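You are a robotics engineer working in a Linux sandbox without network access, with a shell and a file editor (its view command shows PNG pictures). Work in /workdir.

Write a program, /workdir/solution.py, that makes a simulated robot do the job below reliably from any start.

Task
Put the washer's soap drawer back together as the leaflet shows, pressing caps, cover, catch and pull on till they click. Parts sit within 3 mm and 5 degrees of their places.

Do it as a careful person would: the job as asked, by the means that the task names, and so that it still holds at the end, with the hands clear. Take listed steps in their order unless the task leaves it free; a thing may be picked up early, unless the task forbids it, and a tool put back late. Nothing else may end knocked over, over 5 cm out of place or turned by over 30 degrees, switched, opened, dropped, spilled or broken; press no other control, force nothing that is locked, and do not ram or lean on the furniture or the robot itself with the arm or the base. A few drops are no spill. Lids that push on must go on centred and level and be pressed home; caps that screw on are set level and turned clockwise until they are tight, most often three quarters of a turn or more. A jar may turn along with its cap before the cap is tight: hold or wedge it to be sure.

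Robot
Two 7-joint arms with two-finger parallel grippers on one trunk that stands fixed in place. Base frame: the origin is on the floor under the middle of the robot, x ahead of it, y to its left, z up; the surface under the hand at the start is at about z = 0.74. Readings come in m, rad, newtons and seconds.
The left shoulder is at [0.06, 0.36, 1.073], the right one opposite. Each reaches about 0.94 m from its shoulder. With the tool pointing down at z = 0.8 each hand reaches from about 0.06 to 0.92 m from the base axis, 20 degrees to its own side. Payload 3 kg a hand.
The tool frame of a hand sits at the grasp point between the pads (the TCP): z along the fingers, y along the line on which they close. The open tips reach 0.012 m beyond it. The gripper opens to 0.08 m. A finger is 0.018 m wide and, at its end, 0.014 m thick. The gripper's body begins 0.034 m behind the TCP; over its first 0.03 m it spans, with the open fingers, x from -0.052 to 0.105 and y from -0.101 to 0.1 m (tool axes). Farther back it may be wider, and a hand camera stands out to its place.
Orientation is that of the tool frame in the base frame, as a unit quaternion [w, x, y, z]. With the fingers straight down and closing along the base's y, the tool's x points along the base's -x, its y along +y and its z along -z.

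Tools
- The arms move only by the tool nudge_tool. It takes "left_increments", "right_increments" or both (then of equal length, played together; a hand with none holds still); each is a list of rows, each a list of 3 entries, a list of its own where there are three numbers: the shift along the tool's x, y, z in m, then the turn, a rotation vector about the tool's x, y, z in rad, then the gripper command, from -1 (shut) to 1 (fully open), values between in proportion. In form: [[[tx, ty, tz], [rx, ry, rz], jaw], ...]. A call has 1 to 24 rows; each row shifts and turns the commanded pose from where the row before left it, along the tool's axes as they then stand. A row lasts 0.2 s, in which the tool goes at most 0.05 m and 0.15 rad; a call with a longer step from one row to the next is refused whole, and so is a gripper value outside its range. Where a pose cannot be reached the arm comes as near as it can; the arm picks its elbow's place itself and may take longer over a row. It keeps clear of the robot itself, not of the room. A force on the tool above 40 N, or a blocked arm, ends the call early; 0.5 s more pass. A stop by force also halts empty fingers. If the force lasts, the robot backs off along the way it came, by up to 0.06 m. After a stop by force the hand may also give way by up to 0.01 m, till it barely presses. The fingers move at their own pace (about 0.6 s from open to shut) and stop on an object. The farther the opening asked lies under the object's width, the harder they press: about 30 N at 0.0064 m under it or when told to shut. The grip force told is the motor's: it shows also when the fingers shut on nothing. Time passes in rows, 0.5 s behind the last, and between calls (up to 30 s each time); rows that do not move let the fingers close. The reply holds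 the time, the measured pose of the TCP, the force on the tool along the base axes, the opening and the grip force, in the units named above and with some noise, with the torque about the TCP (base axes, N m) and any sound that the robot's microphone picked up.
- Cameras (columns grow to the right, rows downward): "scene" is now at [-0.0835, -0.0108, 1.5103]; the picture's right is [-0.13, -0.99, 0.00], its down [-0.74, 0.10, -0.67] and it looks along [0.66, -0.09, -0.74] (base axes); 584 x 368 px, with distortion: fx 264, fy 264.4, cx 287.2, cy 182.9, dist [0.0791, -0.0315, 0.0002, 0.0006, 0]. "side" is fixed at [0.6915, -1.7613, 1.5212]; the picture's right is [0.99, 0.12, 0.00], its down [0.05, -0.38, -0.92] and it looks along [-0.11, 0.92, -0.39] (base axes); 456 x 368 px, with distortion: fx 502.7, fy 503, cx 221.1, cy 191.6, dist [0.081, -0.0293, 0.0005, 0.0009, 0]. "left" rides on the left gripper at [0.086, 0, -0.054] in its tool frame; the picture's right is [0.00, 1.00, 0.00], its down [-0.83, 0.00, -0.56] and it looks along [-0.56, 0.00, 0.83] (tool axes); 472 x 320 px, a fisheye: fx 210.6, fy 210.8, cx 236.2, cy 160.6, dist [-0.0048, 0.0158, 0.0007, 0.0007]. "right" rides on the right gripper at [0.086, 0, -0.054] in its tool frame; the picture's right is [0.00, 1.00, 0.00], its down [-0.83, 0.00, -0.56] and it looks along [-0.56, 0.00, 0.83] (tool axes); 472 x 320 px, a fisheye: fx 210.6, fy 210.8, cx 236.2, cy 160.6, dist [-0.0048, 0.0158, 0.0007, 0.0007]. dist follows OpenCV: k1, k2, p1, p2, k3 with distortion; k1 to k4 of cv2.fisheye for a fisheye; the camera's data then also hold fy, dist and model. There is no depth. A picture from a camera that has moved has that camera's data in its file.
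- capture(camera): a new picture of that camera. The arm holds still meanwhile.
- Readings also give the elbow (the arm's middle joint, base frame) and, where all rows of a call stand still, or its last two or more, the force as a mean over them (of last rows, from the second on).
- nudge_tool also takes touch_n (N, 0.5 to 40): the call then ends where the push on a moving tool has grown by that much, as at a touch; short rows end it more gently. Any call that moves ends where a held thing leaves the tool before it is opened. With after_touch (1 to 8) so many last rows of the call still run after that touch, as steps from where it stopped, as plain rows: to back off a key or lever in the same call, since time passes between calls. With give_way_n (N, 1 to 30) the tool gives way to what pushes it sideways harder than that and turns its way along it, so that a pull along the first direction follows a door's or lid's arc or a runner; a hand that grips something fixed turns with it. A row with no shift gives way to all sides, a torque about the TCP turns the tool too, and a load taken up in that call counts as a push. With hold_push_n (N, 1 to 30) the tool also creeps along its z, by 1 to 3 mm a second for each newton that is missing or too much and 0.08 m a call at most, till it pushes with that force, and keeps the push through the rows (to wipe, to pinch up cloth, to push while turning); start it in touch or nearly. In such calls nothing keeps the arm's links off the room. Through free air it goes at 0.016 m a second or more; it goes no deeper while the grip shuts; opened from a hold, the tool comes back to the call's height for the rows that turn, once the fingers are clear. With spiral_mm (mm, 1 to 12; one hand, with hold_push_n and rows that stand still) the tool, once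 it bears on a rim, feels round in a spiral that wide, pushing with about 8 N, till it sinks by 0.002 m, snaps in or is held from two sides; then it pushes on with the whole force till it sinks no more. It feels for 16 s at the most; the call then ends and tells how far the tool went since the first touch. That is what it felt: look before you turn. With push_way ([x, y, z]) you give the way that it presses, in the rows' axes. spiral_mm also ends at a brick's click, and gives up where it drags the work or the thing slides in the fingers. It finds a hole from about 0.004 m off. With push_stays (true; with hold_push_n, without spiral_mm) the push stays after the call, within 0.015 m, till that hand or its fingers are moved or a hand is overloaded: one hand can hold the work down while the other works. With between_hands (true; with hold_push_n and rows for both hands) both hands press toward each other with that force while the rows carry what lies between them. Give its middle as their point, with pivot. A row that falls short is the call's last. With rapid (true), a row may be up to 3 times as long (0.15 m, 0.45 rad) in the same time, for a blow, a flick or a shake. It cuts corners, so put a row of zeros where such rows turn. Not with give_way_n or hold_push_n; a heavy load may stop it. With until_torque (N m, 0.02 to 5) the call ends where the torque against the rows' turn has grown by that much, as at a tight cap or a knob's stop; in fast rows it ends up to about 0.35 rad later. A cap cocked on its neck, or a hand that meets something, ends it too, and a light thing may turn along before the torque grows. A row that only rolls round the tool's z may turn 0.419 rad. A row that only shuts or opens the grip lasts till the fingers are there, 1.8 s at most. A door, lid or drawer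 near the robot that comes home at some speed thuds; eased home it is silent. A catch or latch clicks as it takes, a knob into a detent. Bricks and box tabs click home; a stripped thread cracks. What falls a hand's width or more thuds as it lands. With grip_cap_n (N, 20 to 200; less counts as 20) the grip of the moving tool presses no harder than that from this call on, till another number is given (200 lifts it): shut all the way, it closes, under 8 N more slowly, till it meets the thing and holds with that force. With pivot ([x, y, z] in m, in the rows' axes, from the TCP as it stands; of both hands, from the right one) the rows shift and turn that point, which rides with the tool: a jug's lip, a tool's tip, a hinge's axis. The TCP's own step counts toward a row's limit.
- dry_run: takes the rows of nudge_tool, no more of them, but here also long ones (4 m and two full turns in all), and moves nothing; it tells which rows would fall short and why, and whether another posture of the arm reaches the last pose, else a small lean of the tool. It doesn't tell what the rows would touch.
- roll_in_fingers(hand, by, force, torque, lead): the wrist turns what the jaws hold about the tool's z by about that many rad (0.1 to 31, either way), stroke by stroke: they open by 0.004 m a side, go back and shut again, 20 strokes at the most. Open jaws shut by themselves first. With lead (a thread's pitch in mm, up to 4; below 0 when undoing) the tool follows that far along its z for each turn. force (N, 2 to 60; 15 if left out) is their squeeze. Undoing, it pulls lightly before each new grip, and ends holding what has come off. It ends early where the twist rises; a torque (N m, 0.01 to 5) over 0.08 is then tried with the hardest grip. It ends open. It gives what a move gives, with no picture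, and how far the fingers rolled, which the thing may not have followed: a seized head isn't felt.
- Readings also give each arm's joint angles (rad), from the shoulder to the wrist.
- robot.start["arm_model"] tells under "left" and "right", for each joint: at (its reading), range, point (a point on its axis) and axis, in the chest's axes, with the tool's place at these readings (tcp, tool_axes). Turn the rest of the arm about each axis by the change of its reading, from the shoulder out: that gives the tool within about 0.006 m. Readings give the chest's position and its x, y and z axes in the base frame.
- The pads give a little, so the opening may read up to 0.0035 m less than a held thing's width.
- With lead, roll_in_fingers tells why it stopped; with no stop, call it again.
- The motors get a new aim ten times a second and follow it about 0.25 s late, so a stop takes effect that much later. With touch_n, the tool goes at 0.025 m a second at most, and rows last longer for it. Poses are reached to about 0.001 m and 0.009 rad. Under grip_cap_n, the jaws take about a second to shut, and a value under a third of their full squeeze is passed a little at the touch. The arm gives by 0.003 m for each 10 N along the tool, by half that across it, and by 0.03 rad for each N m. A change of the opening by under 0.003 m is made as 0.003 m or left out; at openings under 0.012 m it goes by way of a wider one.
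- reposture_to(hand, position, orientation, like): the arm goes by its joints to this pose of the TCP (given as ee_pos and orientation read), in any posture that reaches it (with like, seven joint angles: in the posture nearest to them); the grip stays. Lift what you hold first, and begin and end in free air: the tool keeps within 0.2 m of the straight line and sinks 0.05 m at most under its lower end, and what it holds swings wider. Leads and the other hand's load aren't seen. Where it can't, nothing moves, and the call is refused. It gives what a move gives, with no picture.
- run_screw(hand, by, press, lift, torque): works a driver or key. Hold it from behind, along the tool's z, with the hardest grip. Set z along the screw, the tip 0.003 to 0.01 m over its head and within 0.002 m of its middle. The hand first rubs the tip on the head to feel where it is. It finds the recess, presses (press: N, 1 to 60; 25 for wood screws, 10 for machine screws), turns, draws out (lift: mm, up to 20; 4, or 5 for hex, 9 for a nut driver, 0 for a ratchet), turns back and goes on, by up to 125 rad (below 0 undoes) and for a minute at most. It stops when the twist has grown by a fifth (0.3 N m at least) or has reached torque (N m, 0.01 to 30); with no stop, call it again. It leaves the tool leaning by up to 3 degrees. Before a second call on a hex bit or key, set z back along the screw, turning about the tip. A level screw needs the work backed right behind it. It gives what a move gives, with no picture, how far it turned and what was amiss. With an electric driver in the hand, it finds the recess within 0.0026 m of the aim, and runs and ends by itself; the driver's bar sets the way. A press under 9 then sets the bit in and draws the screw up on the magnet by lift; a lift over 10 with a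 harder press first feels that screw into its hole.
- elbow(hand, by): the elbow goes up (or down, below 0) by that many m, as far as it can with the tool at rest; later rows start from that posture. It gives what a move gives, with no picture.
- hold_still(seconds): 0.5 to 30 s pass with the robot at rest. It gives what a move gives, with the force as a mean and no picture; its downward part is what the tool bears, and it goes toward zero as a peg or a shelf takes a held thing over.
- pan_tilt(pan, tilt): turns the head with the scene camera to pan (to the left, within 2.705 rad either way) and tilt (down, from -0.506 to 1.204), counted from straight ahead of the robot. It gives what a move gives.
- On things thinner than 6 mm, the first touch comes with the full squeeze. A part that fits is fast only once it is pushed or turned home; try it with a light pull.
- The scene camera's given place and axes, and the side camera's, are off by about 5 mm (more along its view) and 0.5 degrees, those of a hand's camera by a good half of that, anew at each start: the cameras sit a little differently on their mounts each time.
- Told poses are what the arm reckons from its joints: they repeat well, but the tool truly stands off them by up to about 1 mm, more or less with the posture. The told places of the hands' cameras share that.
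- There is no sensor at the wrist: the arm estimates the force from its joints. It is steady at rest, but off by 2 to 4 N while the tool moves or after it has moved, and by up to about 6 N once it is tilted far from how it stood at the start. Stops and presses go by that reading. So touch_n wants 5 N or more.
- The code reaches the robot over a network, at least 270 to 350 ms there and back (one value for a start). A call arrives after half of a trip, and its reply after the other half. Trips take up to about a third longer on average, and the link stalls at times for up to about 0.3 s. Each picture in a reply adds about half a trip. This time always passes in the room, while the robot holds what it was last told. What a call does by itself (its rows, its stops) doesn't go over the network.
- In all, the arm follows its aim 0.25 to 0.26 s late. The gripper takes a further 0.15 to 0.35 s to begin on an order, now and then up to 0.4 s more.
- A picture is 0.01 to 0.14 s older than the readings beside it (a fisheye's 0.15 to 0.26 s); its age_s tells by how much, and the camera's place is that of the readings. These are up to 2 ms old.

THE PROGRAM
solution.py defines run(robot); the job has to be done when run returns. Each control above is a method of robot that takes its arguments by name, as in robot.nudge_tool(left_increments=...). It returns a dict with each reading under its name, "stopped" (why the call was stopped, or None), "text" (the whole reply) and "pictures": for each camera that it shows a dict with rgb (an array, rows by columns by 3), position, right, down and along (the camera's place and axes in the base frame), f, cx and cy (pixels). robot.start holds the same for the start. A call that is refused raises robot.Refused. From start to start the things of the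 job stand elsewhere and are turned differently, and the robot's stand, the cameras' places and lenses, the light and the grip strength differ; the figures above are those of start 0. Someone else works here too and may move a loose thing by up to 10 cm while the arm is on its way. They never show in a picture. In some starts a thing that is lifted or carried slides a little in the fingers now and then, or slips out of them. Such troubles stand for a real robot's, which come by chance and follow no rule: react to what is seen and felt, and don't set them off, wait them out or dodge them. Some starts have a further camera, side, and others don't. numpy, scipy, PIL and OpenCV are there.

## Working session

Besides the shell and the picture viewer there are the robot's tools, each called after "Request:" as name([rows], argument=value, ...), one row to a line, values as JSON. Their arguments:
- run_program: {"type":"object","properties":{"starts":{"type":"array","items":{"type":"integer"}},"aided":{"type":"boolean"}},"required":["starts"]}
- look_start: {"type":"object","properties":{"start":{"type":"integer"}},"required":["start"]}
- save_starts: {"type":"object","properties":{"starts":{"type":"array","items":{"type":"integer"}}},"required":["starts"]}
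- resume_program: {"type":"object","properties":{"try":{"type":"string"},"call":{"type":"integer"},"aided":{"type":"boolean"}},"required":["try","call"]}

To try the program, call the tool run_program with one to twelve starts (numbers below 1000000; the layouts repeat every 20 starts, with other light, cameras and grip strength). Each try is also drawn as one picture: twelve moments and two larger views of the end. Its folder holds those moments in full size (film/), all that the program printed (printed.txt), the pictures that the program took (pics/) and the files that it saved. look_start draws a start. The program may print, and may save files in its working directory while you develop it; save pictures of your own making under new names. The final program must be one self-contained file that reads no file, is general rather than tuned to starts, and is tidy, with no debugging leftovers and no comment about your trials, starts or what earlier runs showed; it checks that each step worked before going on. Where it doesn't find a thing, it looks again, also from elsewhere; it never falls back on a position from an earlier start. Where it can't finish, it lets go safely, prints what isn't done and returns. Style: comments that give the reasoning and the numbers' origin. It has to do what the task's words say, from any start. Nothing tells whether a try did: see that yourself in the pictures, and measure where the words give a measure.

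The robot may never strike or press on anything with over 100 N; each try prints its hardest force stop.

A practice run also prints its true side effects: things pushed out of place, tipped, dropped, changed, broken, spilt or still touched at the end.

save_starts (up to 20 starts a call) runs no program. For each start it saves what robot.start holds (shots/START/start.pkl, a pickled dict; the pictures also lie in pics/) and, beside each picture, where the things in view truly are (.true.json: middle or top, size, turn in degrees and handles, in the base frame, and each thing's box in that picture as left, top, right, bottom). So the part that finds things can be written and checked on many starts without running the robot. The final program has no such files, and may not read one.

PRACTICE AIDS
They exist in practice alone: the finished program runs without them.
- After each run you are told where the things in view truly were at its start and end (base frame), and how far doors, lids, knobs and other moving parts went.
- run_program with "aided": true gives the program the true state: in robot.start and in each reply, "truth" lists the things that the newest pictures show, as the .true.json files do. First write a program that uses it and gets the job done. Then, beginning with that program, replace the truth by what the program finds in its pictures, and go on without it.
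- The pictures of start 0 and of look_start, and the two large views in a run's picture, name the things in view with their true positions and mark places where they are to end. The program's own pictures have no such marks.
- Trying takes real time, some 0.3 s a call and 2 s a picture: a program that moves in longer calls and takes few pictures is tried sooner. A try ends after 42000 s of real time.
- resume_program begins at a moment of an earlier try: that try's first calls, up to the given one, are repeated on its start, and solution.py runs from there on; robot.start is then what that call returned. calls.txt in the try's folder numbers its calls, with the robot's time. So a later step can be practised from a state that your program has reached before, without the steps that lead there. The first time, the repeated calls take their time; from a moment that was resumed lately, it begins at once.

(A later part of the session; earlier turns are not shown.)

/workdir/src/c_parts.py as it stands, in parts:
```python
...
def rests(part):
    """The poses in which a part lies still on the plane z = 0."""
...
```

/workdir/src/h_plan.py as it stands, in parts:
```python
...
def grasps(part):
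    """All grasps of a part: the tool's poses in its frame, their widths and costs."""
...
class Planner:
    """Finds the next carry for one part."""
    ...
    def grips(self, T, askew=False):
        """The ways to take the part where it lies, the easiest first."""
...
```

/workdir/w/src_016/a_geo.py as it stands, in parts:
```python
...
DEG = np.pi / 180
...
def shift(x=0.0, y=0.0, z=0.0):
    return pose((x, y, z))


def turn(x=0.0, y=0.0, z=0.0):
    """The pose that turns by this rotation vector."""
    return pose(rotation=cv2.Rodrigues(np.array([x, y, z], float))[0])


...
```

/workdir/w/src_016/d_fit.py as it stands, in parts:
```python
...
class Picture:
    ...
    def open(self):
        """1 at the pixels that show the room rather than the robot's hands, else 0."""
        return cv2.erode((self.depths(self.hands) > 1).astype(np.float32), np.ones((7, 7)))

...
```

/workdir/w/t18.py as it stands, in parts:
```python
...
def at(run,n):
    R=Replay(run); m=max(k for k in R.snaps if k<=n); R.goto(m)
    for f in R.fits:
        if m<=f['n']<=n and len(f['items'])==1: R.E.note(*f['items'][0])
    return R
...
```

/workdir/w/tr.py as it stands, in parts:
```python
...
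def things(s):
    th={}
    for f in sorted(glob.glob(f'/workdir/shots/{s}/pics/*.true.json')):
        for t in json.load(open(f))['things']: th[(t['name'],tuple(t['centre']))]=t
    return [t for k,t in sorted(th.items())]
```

```bash
cd /workdir && cat src/a_geo.py src/b_shape.py src/c_parts.py
```

```text
from collections import namedtuple
from functools import cached_property, lru_cache
from itertools import islice, product

import cv2
import numpy as np
from scipy import ndimage
from scipy.spatial import ConvexHull, KDTree
from scipy.spatial.transform import Rotation

MM = 0.001
DEG = np.pi / 180
HANDS = ("left", "right")


# ----------------------------------------------------------------------------
# Poses are 4 x 4 matrices.
# ----------------------------------------------------------------------------

def pose(position=(0, 0, 0), rotation=None):
    T = np.eye(4)
    T[:3, 3] = position
    if rotation is not None:
        T[:3, :3] = rotation
    return T


def shift(x=0.0, y=0.0, z=0.0):
    return pose((x, y, z))


def turn(x=0.0, y=0.0, z=0.0):
    """The pose that turns by this rotation vector."""
    return pose(rotation=cv2.Rodrigues(np.array([x, y, z], float))[0])


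def rotvec(T):
    return Rotation.from_matrix(T[:3, :3]).as_rotvec()


def inv(T):
    return pose(-T[:3, :3].T @ T[:3, 3], T[:3, :3].T)


def apply(T, points):
    return np.asarray(points) @ T[:3, :3].T + T[:3, 3]


def apply_each(poses, points):
    """The points under each of many poses."""
    return points @ np.swapaxes(poses[..., :3, :3], -1, -2) + poses[..., None, :3, 3]


def raised(T, by):
    return shift(z=by) @ T


def nudged(T, step):
    """T after a small step (shift, rotation vector) along its own axes."""
    return T @ shift(*step[:3]) @ turn(*step[3:])


def step_between(A, B):
    """The step for which nudged(A, step) is B."""
    D = inv(A) @ B
    return np.r_[D[:3, 3], rotvec(D)]


def apart(A, B):
    """Distance and angle between two poses."""
    step = step_between(A, B)
    return np.linalg.norm(step[:3]), np.linalg.norm(step[3:])


def between(A, B, share):
    return nudged(A, step_between(A, B) * share)


def heading_of(v):
    return np.arctan2(v[1], v[0])


def wrap(angle):
    return (angle + np.pi) % (2 * np.pi) - np.pi


def unit(v):
    return v / (np.linalg.norm(v, axis=-1, keepdims=True) + 1e-12)


# ----------------------------------------------------------------------------
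# Shapes: unions of convex prisms, given in mm.
# ----------------------------------------------------------------------------

class Prism:
    """A convex outline drawn out from lo to hi along the x (0), y (1) or z (2) axis."""

    def __init__(self, outline, lo, hi, axis=2, drawn=True):
        order = np.roll([0, 1, 2], axis + 1)
        outline = np.asarray(outline, float)[ConvexHull(outline).vertices] * MM
        count = len(outline)
        self.low = np.c_[outline, np.full(count, lo * MM)][:, order]
        self.high = np.c_[outline, np.full(count, hi * MM)][:, order]
        self.corners, self.axis = np.vstack([self.low, self.high]), np.eye(3)[axis]
        self.sides = unit(np.cross(np.roll(self.low, -1, 0) - self.low, self.axis))
        self.normals = np.vstack([self.sides, self.axis, -self.axis])
        self.offsets = np.r_[np.sum(self.sides * self.low, 1), hi * MM, -lo * MM]
        self.drawn = drawn          # False: it hides and collides, but shows no clear edges

    def edges(self):
        """Each edge as its two ends and the normals of its two faces."""
        for i, side in enumerate(self.sides):
            j = (i + 1) % len(self.sides)
            yield self.high[i], self.high[j], self.axis, side
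            yield self.low[i], self.low[j], -self.axis, side
            yield self.low[j], self.high[j], side, self.sides[j]

    def skin(self, mesh):
        """Points all over its sides, about mesh apart."""
        def marks(a, b):
            return np.linspace(a, b, 2 + int(np.linalg.norm(b - a) / mesh))

        ring = np.vstack([marks(a, b)[1:] for a, b in zip(self.low, np.roll(self.low, -1, 0))])
        return (ring[:, None] + marks(0, self.high[0] - self.low[0])).reshape(-1, 3)


def rounded(u0, u1, v0, v1, radius):
    """Outline of a rectangle with rounded corners, counter-clockwise."""
    if radius == 0:
        return [(u1, v1), (u0, v1), (u0, v0), (u1, v0)]
    centres = rounded(u0 + radius, u1 - radius, v0 + radius, v1 - radius, 0)
    return [(u + radius * np.cos(a), v + radius * np.sin(a))
            for k, (u, v) in enumerate(centres) for a in (k + np.arange(4) / 3) * np.pi / 2]


def box(x0, x1, y0, y1, z0, z1, radius=0, drawn=True):
    return Prism(rounded(min(x0, x1), max(x0, x1), min(y0, y1), max(y0, y1), radius),
                 z0, z1, drawn=drawn)


def plate(half_thick, half_wide, z0, z1, radius):
    """A plate across the x axis."""
    return Prism(rounded(-half_wide, half_wide, z0, z1, radius), -half_thick, half_thick, axis=0)


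def cylinder(x, y, radius, z0, z1, drawn=True):
    a = np.arange(7.5, 360, 15) * DEG
    return Prism(np.c_[x + radius * np.cos(a), y + radius * np.sin(a)], z0, z1, drawn=drawn)


def tub(half_long, half_wide, wall, floor, height, corner=0):
    """An open box; rounded corners are cut back by corner."""
    a, b, c = half_long, half_wide, corner
    return [box(c - a, a - c, c - b, b - c, 0, floor),
            box(c - a, a - c, b - wall, b, 0, height), box(c - a, a - c, -b, wall - b, 0, height),
            box(a - wall, a, c - b, b - c, 0, height), box(-a, wall - a, c - b, b - c, 0, height)]


class Shape:
    """Prisms with points along the convex edges of their union, for fitting to pictures.

    The box round the first few (main) prisms is the block by which a part is first recognised.
    """

    def __init__(self, prisms, tone="white", main=1, mesh=8 * MM):
        self.prisms, self.tone = prisms, tone
        self.normals = np.vstack([p.normals for p in prisms])
        self.offsets = np.concatenate([p.offsets for p in prisms])
        self.starts = np.cumsum([0] + [len(p.offsets) for p in prisms[:-1]])
        corners = np.vstack([p.corners for p in prisms])
        self.corners = corners[ConvexHull(corners).vertices]
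        self.lo, self.hi = self.corners.min(0), self.corners.max(0)
        self.middle = (self.lo + self.hi) / 2
        block = np.vstack([p.corners for p in prisms[:main]])
        self.block = block.min(0), block.max(0)
        self.size = np.linalg.norm(self.hi - self.lo)
        self.skin = np.vstack([p.skin(mesh) for p in prisms])
        spacing = np.clip(np.max(self.hi - self.lo) / 80, 0.7 * MM, 2 * MM)
        rows = []
        for number, (a, b, n1, n2) in enumerate(e for p in prisms if p.drawn for e in p.edges()):
            count = max(1, round(np.linalg.norm(b - a) / spacing))
            along = (np.arange(count)[:, None] + 0.5) / count
            rows.append(np.c_[a + along * (b - a),
                              np.tile(np.r_[unit(b - a), n1, n2, number], (count, 1))])
        rows = np.vstack(rows) if rows else np.zeros((0, 13))
        # An edge of one prism is an edge of the union only if both its faces end there.
        P, n1, n2, e = rows[:, :3], rows[:, 6:9], rows[:, 9:12], 0.15 * MM
        square = np.sum(n1 * n2, 1) < 0.5
        buried = self.distance(P + e * (n1 + n2)) < 0
        for probe in (n1 - n2, n2 - n1):
            buried |= square & (self.distance(P + e * probe) < 0)
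        rows = rows[~buried]
        self.points, self.tangents = rows[:, :3], rows[:, 3:6]
        self.face1, self.face2, self.edge = rows[:, 6:9], rows[:, 9:12], rows[:, 12].astype(int)

    def lowest(self, poses):
        """The height of its lowest corner at a pose, or at each of many."""
        return (poses[..., 2, :3] @ self.corners.T).min(-1) + poses[..., 2, 3]

    def distance(self, points):
        """How far points lie outside (below 0: inside); too little off corners, never too much."""
        if len(points) == 0:
            return np.zeros(0)
        heights = points @ self.normals.T - self.offsets
        return np.maximum.reduceat(heights, self.starts, axis=1).min(1)

    def nearest(self, points, far):
        """The least distance of these points, or far if none is nearer."""
        points = points[np.all((points > self.lo - far) & (points < self.hi + far), 1)]
        return min(far, self.distance(points).min()) if len(points) else far

    def crossing(self, eye, points):
        """Where the sight lines enter and leave each prism (0 at the eye, 1 at the point)."""
        slope = (points - eye) @ self.normals.T
        slope[np.abs(slope) < 1e-12] = 1e-12
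        t = (self.offsets - self.normals @ eye) / slope
        enter = np.maximum.reduceat(np.where(slope < 0, t, 0), self.starts, axis=1)
        leave = np.minimum.reduceat(np.where(slope > 0, t, np.inf), self.starts, axis=1)
        return np.where(enter < leave, enter, np.inf)

    def first_hit(self, eye, points):
        return self.crossing(eye, points).min(1) if len(points) else np.zeros(0)


def gap(one, A, other, B, far):
    """The room between two shapes at poses A and B, or far if there is more."""
    D = inv(A) @ B
    if np.linalg.norm(apply(D, other.middle) - one.middle) > (one.size + other.size) / 2 + far:
        return far
    return min(one.nearest(apply(D, other.skin), far), other.nearest(apply(inv(D), one.skin), far))


class Relief:
    """How high the table and what stands on it reach, for every square mm.

    What lies above the relief is free, and so is the straight way down to it.
    """

    ORIGIN, CELLS, STEP = np.array([0.1, -0.9]), (1200, 1800), 0.05 * MM

    def __init__(self, solids, table):
        heights = np.zeros(self.CELLS, np.int16)
        for shape, T in solids:
            for prism in shape.prisms:
                cells = self.cells(apply(T, prism.corners))
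                patch = tuple(slice(lo, hi + 1) for lo, hi in zip(cells.min(0), cells.max(0)))
                spots = self.ORIGIN + np.moveaxis(np.mgrid[patch], 0, -1) * MM
                normals = prism.normals @ T[:3, :3].T + [0, 0, 1e-9]
                z = (prism.offsets + normals @ T[:3, 3] - spots @ normals[:, :2].T) / normals[:, 2]
                top, bottom = z[..., normals[:, 2] > 0].min(-1), z[..., normals[:, 2] < 0].max(-1)
                heights[patch] = np.maximum(heights[patch], np.where(top > bottom, top - table, 0) / self.STEP)
        self.table, self.widened = table, {0: heights}

    def cells(self, points):
        return np.clip(np.rint((points[..., :2] - self.ORIGIN) / MM).astype(int), 0, np.array(self.CELLS) - 1)

    def above(self, points, margin):
        """How far points lie above all that is within margin mm to their sides."""
        if margin not in self.widened:
            self.widened[margin] = cv2.dilate(self.widened[0], np.ones((2 * margin + 1,) * 2, np.uint8))
        cells = self.cells(points)
        return points[..., 2] - self.table - self.STEP * self.widened[margin][cells[..., 0], cells[..., 1]]

    def clearance(self, shape, poses, margin):
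        """How far a shape stays above the relief at each of many poses."""
        batches = np.array_split(poses, 1 + len(poses) // 100)
        return np.concatenate([self.above(apply_each(b, shape.skin), margin).min(1) for b in batches])


# ----------------------------------------------------------------------------
# The drawer. Each part's frame lies under its foot, with z up as it is mounted; the body's x
# points to the rail for the front panel. The sizes were measured in the cameras' pictures.
# ----------------------------------------------------------------------------

def ribs(x, y, along, depth, height):
    """A pair of guide ribs that stand out by depth along the x (0) or y (1) axis from (x, y)."""
    inner, outer = 2.3, 4.5
    if along == 0:
        return [box(x, x + depth, y + s * inner, y + s * outer, 0, height) for s in (-1, 1)]
    return [box(x + s * inner, x + s * outer, y, y + depth, 0, height) for s in (-1, 1)]


SHAPES = {
    "body": Shape(tub(120, 62.5, 2.5, 4, 52)
                  + ribs(117.5, 0, 0, -6, 46) + ribs(-117.5, 0, 0, 6, 46)
                  + ribs(31, 60, 1, -6, 46) + ribs(-31, -60, 1, 6, 46)
                  + [cylinder(75, 31, 7.3, 0, 15.5), cylinder(75, 31, 4.8, 0, 34),
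                     box(-101.3, -83.3, -38, -24, 0, 35.5), box(-98.3, -86.3, -35.2, -26.8, 0, 44),
                     box(120, 125, -12, 12, 2.5, 50), box(125, 129, -22, 22, 2.5, 51)], main=5),
    "divider": Shape([box(-116.3, 116.3, -2, 2, 0, 46.2)]
                     + ribs(31, 1.5, 1, 6, 44) + ribs(-31, -1.5, 1, -6, 44), "grey"),
    "green": Shape([plate(1.9, 28, 0, 51, 3)], "green"),
    "gate": Shape([plate(1.9, 28, 0, 44, 2), plate(1.9, 13, 20, 60, 6)], "orange"),
    "insert": Shape(tub(66.2, 28.2, 2.7, 2.5, 42.2, 1.4)
                    + [box(18.4, 21.9, -27, 27, 0, 37.2), cylinder(-28.1, 0, 4.9, 0, 30)], "blue", main=5),
    "cover": Shape([box(-66.3, 66.3, -28, 28, 7.5, 10.4, 3), box(-22, 22, -3.5, 3.5, 8, 26, 1),
                    box(-63, 63, -25, 25, 0, 8, drawn=False)], "blue"),
    "catch": Shape([box(-15, 15, -10, 10, 12, 22, 4), box(-12.3, 12.3, -8.8, 8.8, 0, 13, 2)], "red", main=2),
    "cap": Shape([cylinder(0, 0, 8.65, 0.4, 26.5)], "purple"),
    "panel": Shape([box(-10, 10, -75, 75, 0, 71, 2), box(10, 27.7, -51.7, 51.7, 1, 21.7),
                    cylinder(19.3, 35, 2.8, 20, 31.5), cylinder(19.3, -35, 2.8, 20, 31.5)]),
    "pull": Shape([box(-8.5, 8.5, -52, 52, 0, 20, 4)], "silver"),
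    "rack": Shape([box(-110, 110, -55, 55, 0, 6)], "orange"),
    "leaflet": Shape([box(-209, 209, -95, 95, 0, 1, drawn=False),
                      Prism([(-96, 0), (39, 265), (42, 265), (96, 0)], -210, 210, 0)], mesh=40 * MM),
}

# The leaflet's steps in their order: on which part each belongs, where in that part's frame (mm),
# and how far it slides from the first engagement to there.
Seat = namedtuple("Seat", "base place travel")
SEATS = {"divider": Seat("body", (0, 0, 4), 44), "green": Seat("body", (31, 31, 4), 44),
         "gate": Seat("body", (-31, -31, 4), 44), "insert": Seat("body", (-42.5, 31, 4), 46),
         "cap1": Seat("insert", (-28.1, 0, 11.5), 18), "cap2": Seat("body", (75, 31, 15.5), 18),
         "cover": Seat("insert", (0, 0, 34.6), 7.5), "catch": Seat("body", (-92.3, -31, 35.5), 8.5),
         "panel": Seat("body", (130.5, 0, 0.5), 50), "pull": Seat("panel", (19.3, 0, 21.7), 10)}
CLICKING = ("cap", "cover", "catch", "pull")

# How many turns about its upright axis leave a part the same, where that is not two.
FOLD = {"body": 1, "leaflet": 1, "insert": 1, "panel": 1, "cap": 12}

# The sockets in a part's underside: their places along y, and how far from each the face is solid (mm).
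SOCKETS = {"cap": ((0,), 7.2), "catch": ((0,), 7), "pull": ((-35, 35), 6)}

# Which of its own directions may point down when a part lies free, the usual one first.
UPRIGHT, OVER = (0, 0, -1), (0, 0, 1)
RESTS = {"divider": [UPRIGHT, (0, 1, 0)], "green": [(1, 0, 0)], "gate": [(1, 0, 0)],
         "insert": [UPRIGHT, (0, 1, 0), (0, -1, 0), OVER], "cover": [UPRIGHT, (0, 1, 2), OVER],
         "catch": [UPRIGHT, (0, 1, 0), (1, 0, 0), OVER], "cap": [(1, 0, 0), UPRIGHT, OVER],
         "panel": [UPRIGHT, (-1, 0, 0), (1, 0, 0)], "pull": [UPRIGHT, (1, 0, 0), OVER]}


def kind(name):
    """The two caps are called cap1 and cap2."""
    return name.rstrip("12")


def shape_of(name):
    return SHAPES[kind(name)]


def twins(name):
    count = FOLD.get(kind(name), 2)
    return np.array([turn(z=2 * np.pi * i / count) for i in range(count)])


def likenesses(name):
    """Turns after which a part looks much the same: half ones, and quarters where two sides are alike."""
    lo, hi = shape_of(name).block
    block, turns = shift(*(lo + hi) / 2), []
    for axis in range(3):
        a, b = np.delete(hi - lo, axis)
        for angle in (90, 180, 270) if abs(a - b) < 0.1 * (a + b) else (180,):
            T = block @ turn(*angle * DEG * np.eye(3)[axis]) @ inv(block)
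            if all(apart(T, B @ twin)[1] > 0.1 for B in [np.eye(4), *turns] for twin in twins(name)):
                turns.append(T)
    return turns


def middle_of(name, T):
    return apply(T, shape_of(name).middle)


def solids_of(things, without=()):
    return [(shape_of(name), T) for name, T in things.items() if name not in without]


def farthest(name, A, B):
    """How far a part's corners move between two poses, at the most; twins count as the same."""
    corners = shape_of(name).corners
    return np.linalg.norm(apply_each(A @ twins(name), corners) - apply(B, corners), axis=2).max(1).min()


def seat_of(things, name):
    return things[SEATS[name].base] @ shift(*np.array(SEATS[name].place) * MM)


Offset = namedtuple("Offset", "near up angle")


def off_seat(things, name):
    """Whether a part is in its seat, if not right down yet, and how far it is too high and turned."""
    T, seat = things[name], seat_of(things, name)
    off = middle_of(name, inv(seat) @ T) - shape_of(name).middle
    angle = (np.arccos(np.clip(T[:3, 2] @ seat[:3, 2], -1, 1)) if kind(name) == "cap"
             else min(apart(twin, T)[1] for twin in seat @ twins(name)))
    return Offset(np.hypot(*off[:2]) < 5 * MM and abs(off[2]) < 12 * MM and angle < 10 * DEG, off[2], angle)


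def standing(shape, R):
    """The pose with this turn in which a shape touches the plane z = 0, its middle over the origin."""
    T = pose(rotation=R[:3, :3]) @ shift(*-shape.middle)
    return raised(T, -shape.lowest(T))


@lru_cache(None)
def rests(part):
    """The poses in which a part lies still on the plane z = 0."""
    shape, poses = SHAPES[part], []
    planes = ConvexHull(shape.corners - shape.middle).equations
    for down in RESTS.get(part, [UPRIGHT]):
        for _ in range(4):          # it tips onto the face of its hull that lies under its middle
            down = planes[np.argmax(planes[:, :3] @ down / -planes[:, 3]), :3]
        axis = np.cross(down, UPRIGHT) + [1e-6, 0, 0]
        poses.append(standing(shape, turn(*unit(axis) * np.arccos(np.clip(-down[2], -1, 1)))))
    return poses
```

```bash
cd /workdir && cat w/t18.py w/ddrop.py w/t3.py w/build.py w/sub.py w/sum.py; cat w/dlog.py
```

```text
"""top views of the believed state: RUN:n:name ..."""
exec(open('/workdir/w/rp2.py').read())
def at(run,n):
    R=Replay(run); m=max(k for k in R.snaps if k<=n); R.goto(m)
    for f in R.fits:
        if m<=f['n']<=n and len(f['items'])==1: R.E.note(*f['items'][0])
    return R
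if __name__=='__main__' and 't18' in sys.argv[0]:
    ims=[];lab=[]
    for a in sys.argv[1:]:
        run,n,name=a.split(':'); R=at(run,int(n)); T=R.h.things[name]; c=middle_of(name,T)
        H=R.h.relief().widened[0]*0.05; i,j=R.h.relief().cells(c)
        im=np.clip(H[i-150:i+150,j-150:j+150]*3+30*(H[i-150:i+150,j-150:j+150]>0),0,255).astype(np.uint8)[::-1,::-1]
        ims.append(cv2.cvtColor(cv2.resize(im,(400,400)),cv2.COLOR_GRAY2RGB)); lab.append(a)
        f=[f for f in R.fits if f['n']<=int(n) and f['items'][0][0]==name][-1]
        for pn,h,cam in f['pics'][:2]:
            p=picture(R.calls,pn,f['mounts']); p.slip=inv(p.camera)@cam
            ims.append(tile(p,f['items'],c,0.03+0.6*shape_of(name).size)); lab.append(f'pic {pn}')
        print(a,c,'up',T[2,:3],'err',R.err(f['n'],name,T))
    sheet(ims,lab,'w/m.png',3)
# practice only: lets go of each part once, somewhere on its way to the seat
_rng=[None]; _dropped={}
_follow=Hands.follow
def _drop_follow(self,hand,poses):
    import sys
    load=self.held[hand]
    if _rng[0] is None: _rng[0]=np.random.default_rng(int(abs(self.robot.start['left_ee_pos'][0])*1e4))
    who=sys._getframe(2).f_code.co_name
    if poses and load and who=='align' and load.name not in _dropped:
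        _dropped[load.name]=True
        if _rng[0].random()<DROP_CHANCE:
            far=np.array([np.linalg.norm((T-poses[-1])[:2,3]) for T in poses])
            k=max(8,int(np.argmax(far<=_rng[0].uniform(*DROP_RANGE)+1e-4)))
            _follow(self,hand,poses[:k+1]); say(f'[{_n()}] DROP {load.name} {far[k]*1e3:.0f} mm from the seat')
            self.held[hand]=None; self.jaws(hand,load.grip.width+0.02); self.held[hand]=load; self.jaws(hand,0)
    return _follow(self,hand,poses)
Hands.follow=_drop_follow
DROP_CHANCE=0.5; DROP_RANGE=(0.0,0.25)
_fit_part=Job.fit_part
def _go_on(self,name):
    ok=SEATS[name].base in ('body',*self.eyes.fitted) and _fit_part(self,name)
    if not ok:
        if any(self.hands.held.values()): self.finish()
        self.unsure=True
    return ok or name!='divider'
Job.fit_part=_go_on
ROUNDS=9
"""offline planner over layouts"""
exec(open('/workdir/w/lib.py').read())
import time
LAY=pickle.load(open('w/layouts.pkl','rb'))
class R: pass
def describe(c):
    lean=lambda T:round(np.arcsin(T[2,0])/DEG); g=c.grip; A=g.start@g.approach
    t=f'{g.hand[0]}{lean(A) or ""}'+(f'~{apart(g.approach,g.grasp)[1]/DEG:.0f}' if g.askew else '')
    return t+{'seat':'','table':f'>{lean(c.end@g.grasp)} ','pass':'=pass '}[c.goal]
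def rested(h,n,E):
    r=max(rests(kind(n)),key=lambda r:max(r[2,:3]@(E@S)[2,:3] for S in twins(n)))
    E=max((E@S for S in twins(n)),key=lambda E:r[2,:3]@E[2,:3]); D=E@inv(r)
    return shift(*apply(E,shape_of(n).middle)[:2],h.table)@turn(z=np.arctan2(D[1,0]-D[0,1],D[0,0]+D[1,1]))@r
if __name__=='__main__':
  for s in map(int,sys.argv[1:]):
    r=R(); r.start=pickle.load(open(f'shots/{s}/start.pkl','rb'))
    h=Hands(r); h.things.update(LAY[s]); out=[]; loose=list(SEATS)
    for n in SEATS:
        t0=time.time(); txt=''
        for it in range(5):
            try: c=next_carry(h,n,loose)
            except Trouble: txt+='FAIL'; break
            txt+=(f'[{c.name}]' if c.name!=n else '')+describe(c)
            if c.goal!='table': break
            h.things[c.name]=rested(h,c.name,c.end)
        h.things[n]=seat_of(h.things,n); loose.remove(n)
        out.append(f'{n}:{txt}({time.time()-t0:.0f}s)')
    print(s,' '.join(out),flush=True)
"""python3 w/build.py [dev files...]: joins src into solution.py, with dev files appended"""
import glob,sys
s=''.join(open(f).read() for f in sorted(glob.glob('/workdir/src/[a-z]_*.py')))
for f in sys.argv[1:]: s+='\n\n'+open(f'/workdir/w/{f}.py').read()
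compile(s,'solution.py','exec'); open('/workdir/solution.py','w').write(s); print(len(s.splitlines()),'lines')
def sub(f,a,b):
    f='/workdir/'+(f if '/' in f else f'src/{f}.py'); s=open(f).read(); assert s.count(a)==1,(f,a[:60],s.count(a)); open(f,'w').write(s.replace(a,b))
def between(f,a,z,b):
    """replaces from a up to (not including) z"""
    f='/workdir/'+(f if '/' in f else f'src/{f}.py'); s=open(f).read(); assert s.count(a)==1,(f,a[:60],s.count(a)); i=s.index(a); j=s.index(z,i+1) if z else len(s); open(f,'w').write(s[:i]+b+s[j:])
"""python3 w/sum.py NNN: short account of each try"""
import glob,sys,re
for d in sorted(glob.glob(f'/workdir/runs/{sys.argv[1]}_start*'),key=lambda d:int(d.split('start')[1])):
    out=[]
    for l in open(d+'/out.txt'):
        n=re.search(r'\[(\d+)\]',l); n=n and n.group(1)
        if 'CARRY' in l: w=l.split(); out.append(f'{w[2]}{"~" if w[8]=="True" else ""}:{w[6]}@{n}' if w[6]!='seat' else f'{w[2]}@{n}')
        elif 'TROUBLE' in l: out.append(f'\n   !!{n} '+l.split('TROUBLE ')[1].strip().replace('<advance','').replace('<fit_part','').replace('<run','')+';')
        elif 'DROP' in l: out.append(f'\n   DROP@{n} '+' '.join(l.split()[2:4]))
        elif 'HUNT' in l: out.append(f'hunt@{n}:'+l.split()[3])
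        elif 'PRESS' in l: out.append('press')
        elif 'heard' in l: out.append('*'+l.split('heard')[1].strip())
        elif 'sink left' in l and out and 'stop' in l: out.append(l.split()[3].split('.')[0])
        elif 'DONE' in l: out.append('|')
        elif ' dry ' in l: out.append('dry:'+('meet' if 'meet' in l else l.split('(')[1].split(':')[1][:22]))
        elif 'NO OBS' in l or l.startswith('memory') or 'REFUSED' in l or 'SHORT' in l or 'FAILED' in l or 'Error' in l or l.startswith('end'): out.append(l.strip()[:110])
        elif 'LOST' in l: out.append('LOST:'+','.join(re.findall(r'(\w+):LOST',l)))
    print(d.split('start')[1],' '.join(out)[:int(sys.argv[2]) if len(sys.argv)>2 else 1200])
import pickle, time, traceback
np.set_printoptions(precision=2,suppress=True,linewidth=200)
S6=np.array([1e3,1e3,1e3,57.3,57.3,57.3])
NAMES={'white dispenser body':'body','long grey divider':'divider','short green divider':'green','orange liquid gate':'gate','light blue softener insert':'insert','white front panel':'panel','purple siphon cap':'cap','light blue softener cover':'cover','red release catch':'catch','silver drawer pull':'pull','wooden drying rack':'rack','leaflet':'leaflet'}
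def true_pose(t):
    n=NAMES[t['name']]; R=turn(z=t['yaw']*DEG)
    if n=='cap' and t['tilt']>45: R=R@turn(y=-np.pi/2)
    return shift(*t['centre'])@R@shift(*-SHAPES[n].middle)@shift(z=-0.008*(n=='rack'))
_out=open('out.txt','w')
def say(*a): print(*a,file=_out,flush=True)
class Spy:
    """passes calls on and logs them"""
    def __init__(s,r): s.r=r; s.start=r.start; s.Refused=r.Refused; s.file=open('log.pkl','wb'); pickle.dump(r.start,s.file); s.n=0; s.tag=''; s.truth=list(r.start.get('truth',[])); s.last=r.start
    def __getattr__(s,name):
        f=getattr(s.r,name)
        def call(**kw):
            try: out=f(**kw)
            except s.Refused as e: say(f'  [{s.n}] REFUSED',name,str(e)[:200]); raise
            s.n+=1
            e={'n':s.n,'call':name,'kw':kw,'tag':s.tag,'out':out}
            if name=='capture':
                e['opening']=s.last.get(kw['camera']+'_opening'); s.truth=out.get('truth',[])
            elif 'time' in out and 'left_opening' in out: s.last=out
            pickle.dump(e,s.file)
            if out.get('heard'): say(f'  [{s.n}] heard',out['heard'])
            if out.get('stopped') and 'as much as was asked' not in out['stopped']: say(f'  [{s.n}] STOP',out['stopped'][:200])
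            if name=='dry_run':
                if 'short' in out['text']: say(f'  [{s.n}] dry',out['text'][:150])
            elif 'short' in out['text']: say(f'  [{s.n}] SHORT',[l for l in out['text'].split('\n') if 'short' in l])
            return out
        return call
```

```bash
cd /workdir && cat > /tmp/d2.py <<'EOF'
exec(open('/workdir/w/t18.py').read())
G,W,C=grasps('insert')
part=[(round(np.degrees(np.arctan2(g[1,2],-g[2,2]))),(g[:3,3]*1e3).round(0).tolist()) for g,w in zip(G,W) if abs(w-0.0032)<1e-5 and g[0,1]>0]
print(part)
R=at('017_start165',367); T=R.h.things['insert']; print(T)
P=Planner(R.h,'insert')
for r in rests('insert'):
  print(r[2].round(3))
for yaw in range(0,360,45):
    T=shift(0.5,0,0.74)@turn(z=yaw*DEG)@rests('insert')[1]
    R.h.things={k:v for k,v in R.h.things.items() if k in('body',)}
    g=P.grips(T); print(yaw,len(g),[(x.hand[0],round(np.degrees(np.arctan2(x.grasp[1,2],-x.grasp[2,2])))) for x in g if abs(x.width-0.0032)<1e-5])
EOF
python3 /tmp/d2.py
```

```text
[(-35, [20.0, 2.0, 31.0]), (-35, [20.0, 4.0, 35.0]), (-35, [20.0, 7.0, 38.0]), (-30, [20.0, 2.0, 32.0]), (-30, [20.0, 4.0, 35.0]), (-30, [20.0, 6.0, 38.0]), (-25, [20.0, 1.0, 32.0]), (-25, [20.0, 3.0, 35.0]), (-25, [20.0, 5.0, 39.0]), (-20, [20.0, 1.0, 32.0]), (-20, [20.0, 3.0, 36.0]), (-20, [20.0, 4.0, 39.0]), (-15, [20.0, 1.0, 32.0]), (-15, [20.0, 2.0, 36.0]), (-15, [20.0, 3.0, 40.0]), (-10, [20.0, 1.0, 32.0]), (-10, [20.0, 1.0, 36.0]), (-10, [20.0, 2.0, 40.0]), (-5, [20.0, 0.0, 32.0]), (-5, [20.0, 1.0, 36.0]), (-5, [20.0, 1.0, 40.0]), (0, [20.0, 0.0, 32.0]), (0, [20.0, 0.0, 36.0]), (0, [20.0, 0.0, 40.0]), (5, [20.0, -0.0, 32.0]), (5, [20.0, -1.0, 36.0]), (5, [20.0, -1.0, 40.0]), (10, [20.0, -1.0, 32.0]), (10, [20.0, -1.0, 36.0]), (10, [20.0, -2.0, 40.0]), (15, [20.0, -1.0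, 32.0]), (15, [20.0, -2.0, 36.0]), (15, [20.0, -3.0, 40.0]), (20, [20.0, -1.0, 32.0]), (20, [20.0, -3.0, 36.0]), (20, [20.0, -4.0, 39.0]), (25, [20.0, -1.0, 32.0]), (25, [20.0, -3.0, 35.0]), (25, [20.0, -5.0, 39.0]), (30, [20.0, -2.0, 32.0]), (30, [20.0, -4.0, 35.0]), (30, [20.0, -6.0, 38.0]), (35, [20.0, -2.0, 31.0]), (35, [20.0, -4.0, 35.0]), (35, [20.0, -7.0, 38.0])]
[[-0.8  -0.    0.6   0.41]
 [ 0.6  -0.    0.8  -0.29]
 [ 0.    1.    0.    0.77]
 [ 0.    0.    0.    1.  ]]
[0. 0. 1. 0.]
[ 0.   -1.    0.    0.03]
[0.   1.   0.   0.03]
[ 0.    0.   -1.    0.04]
0 104 []
45 59 []
90 75 []
135 121 []
180 104 []
225 59 []
270 75 []
315 121 []
```

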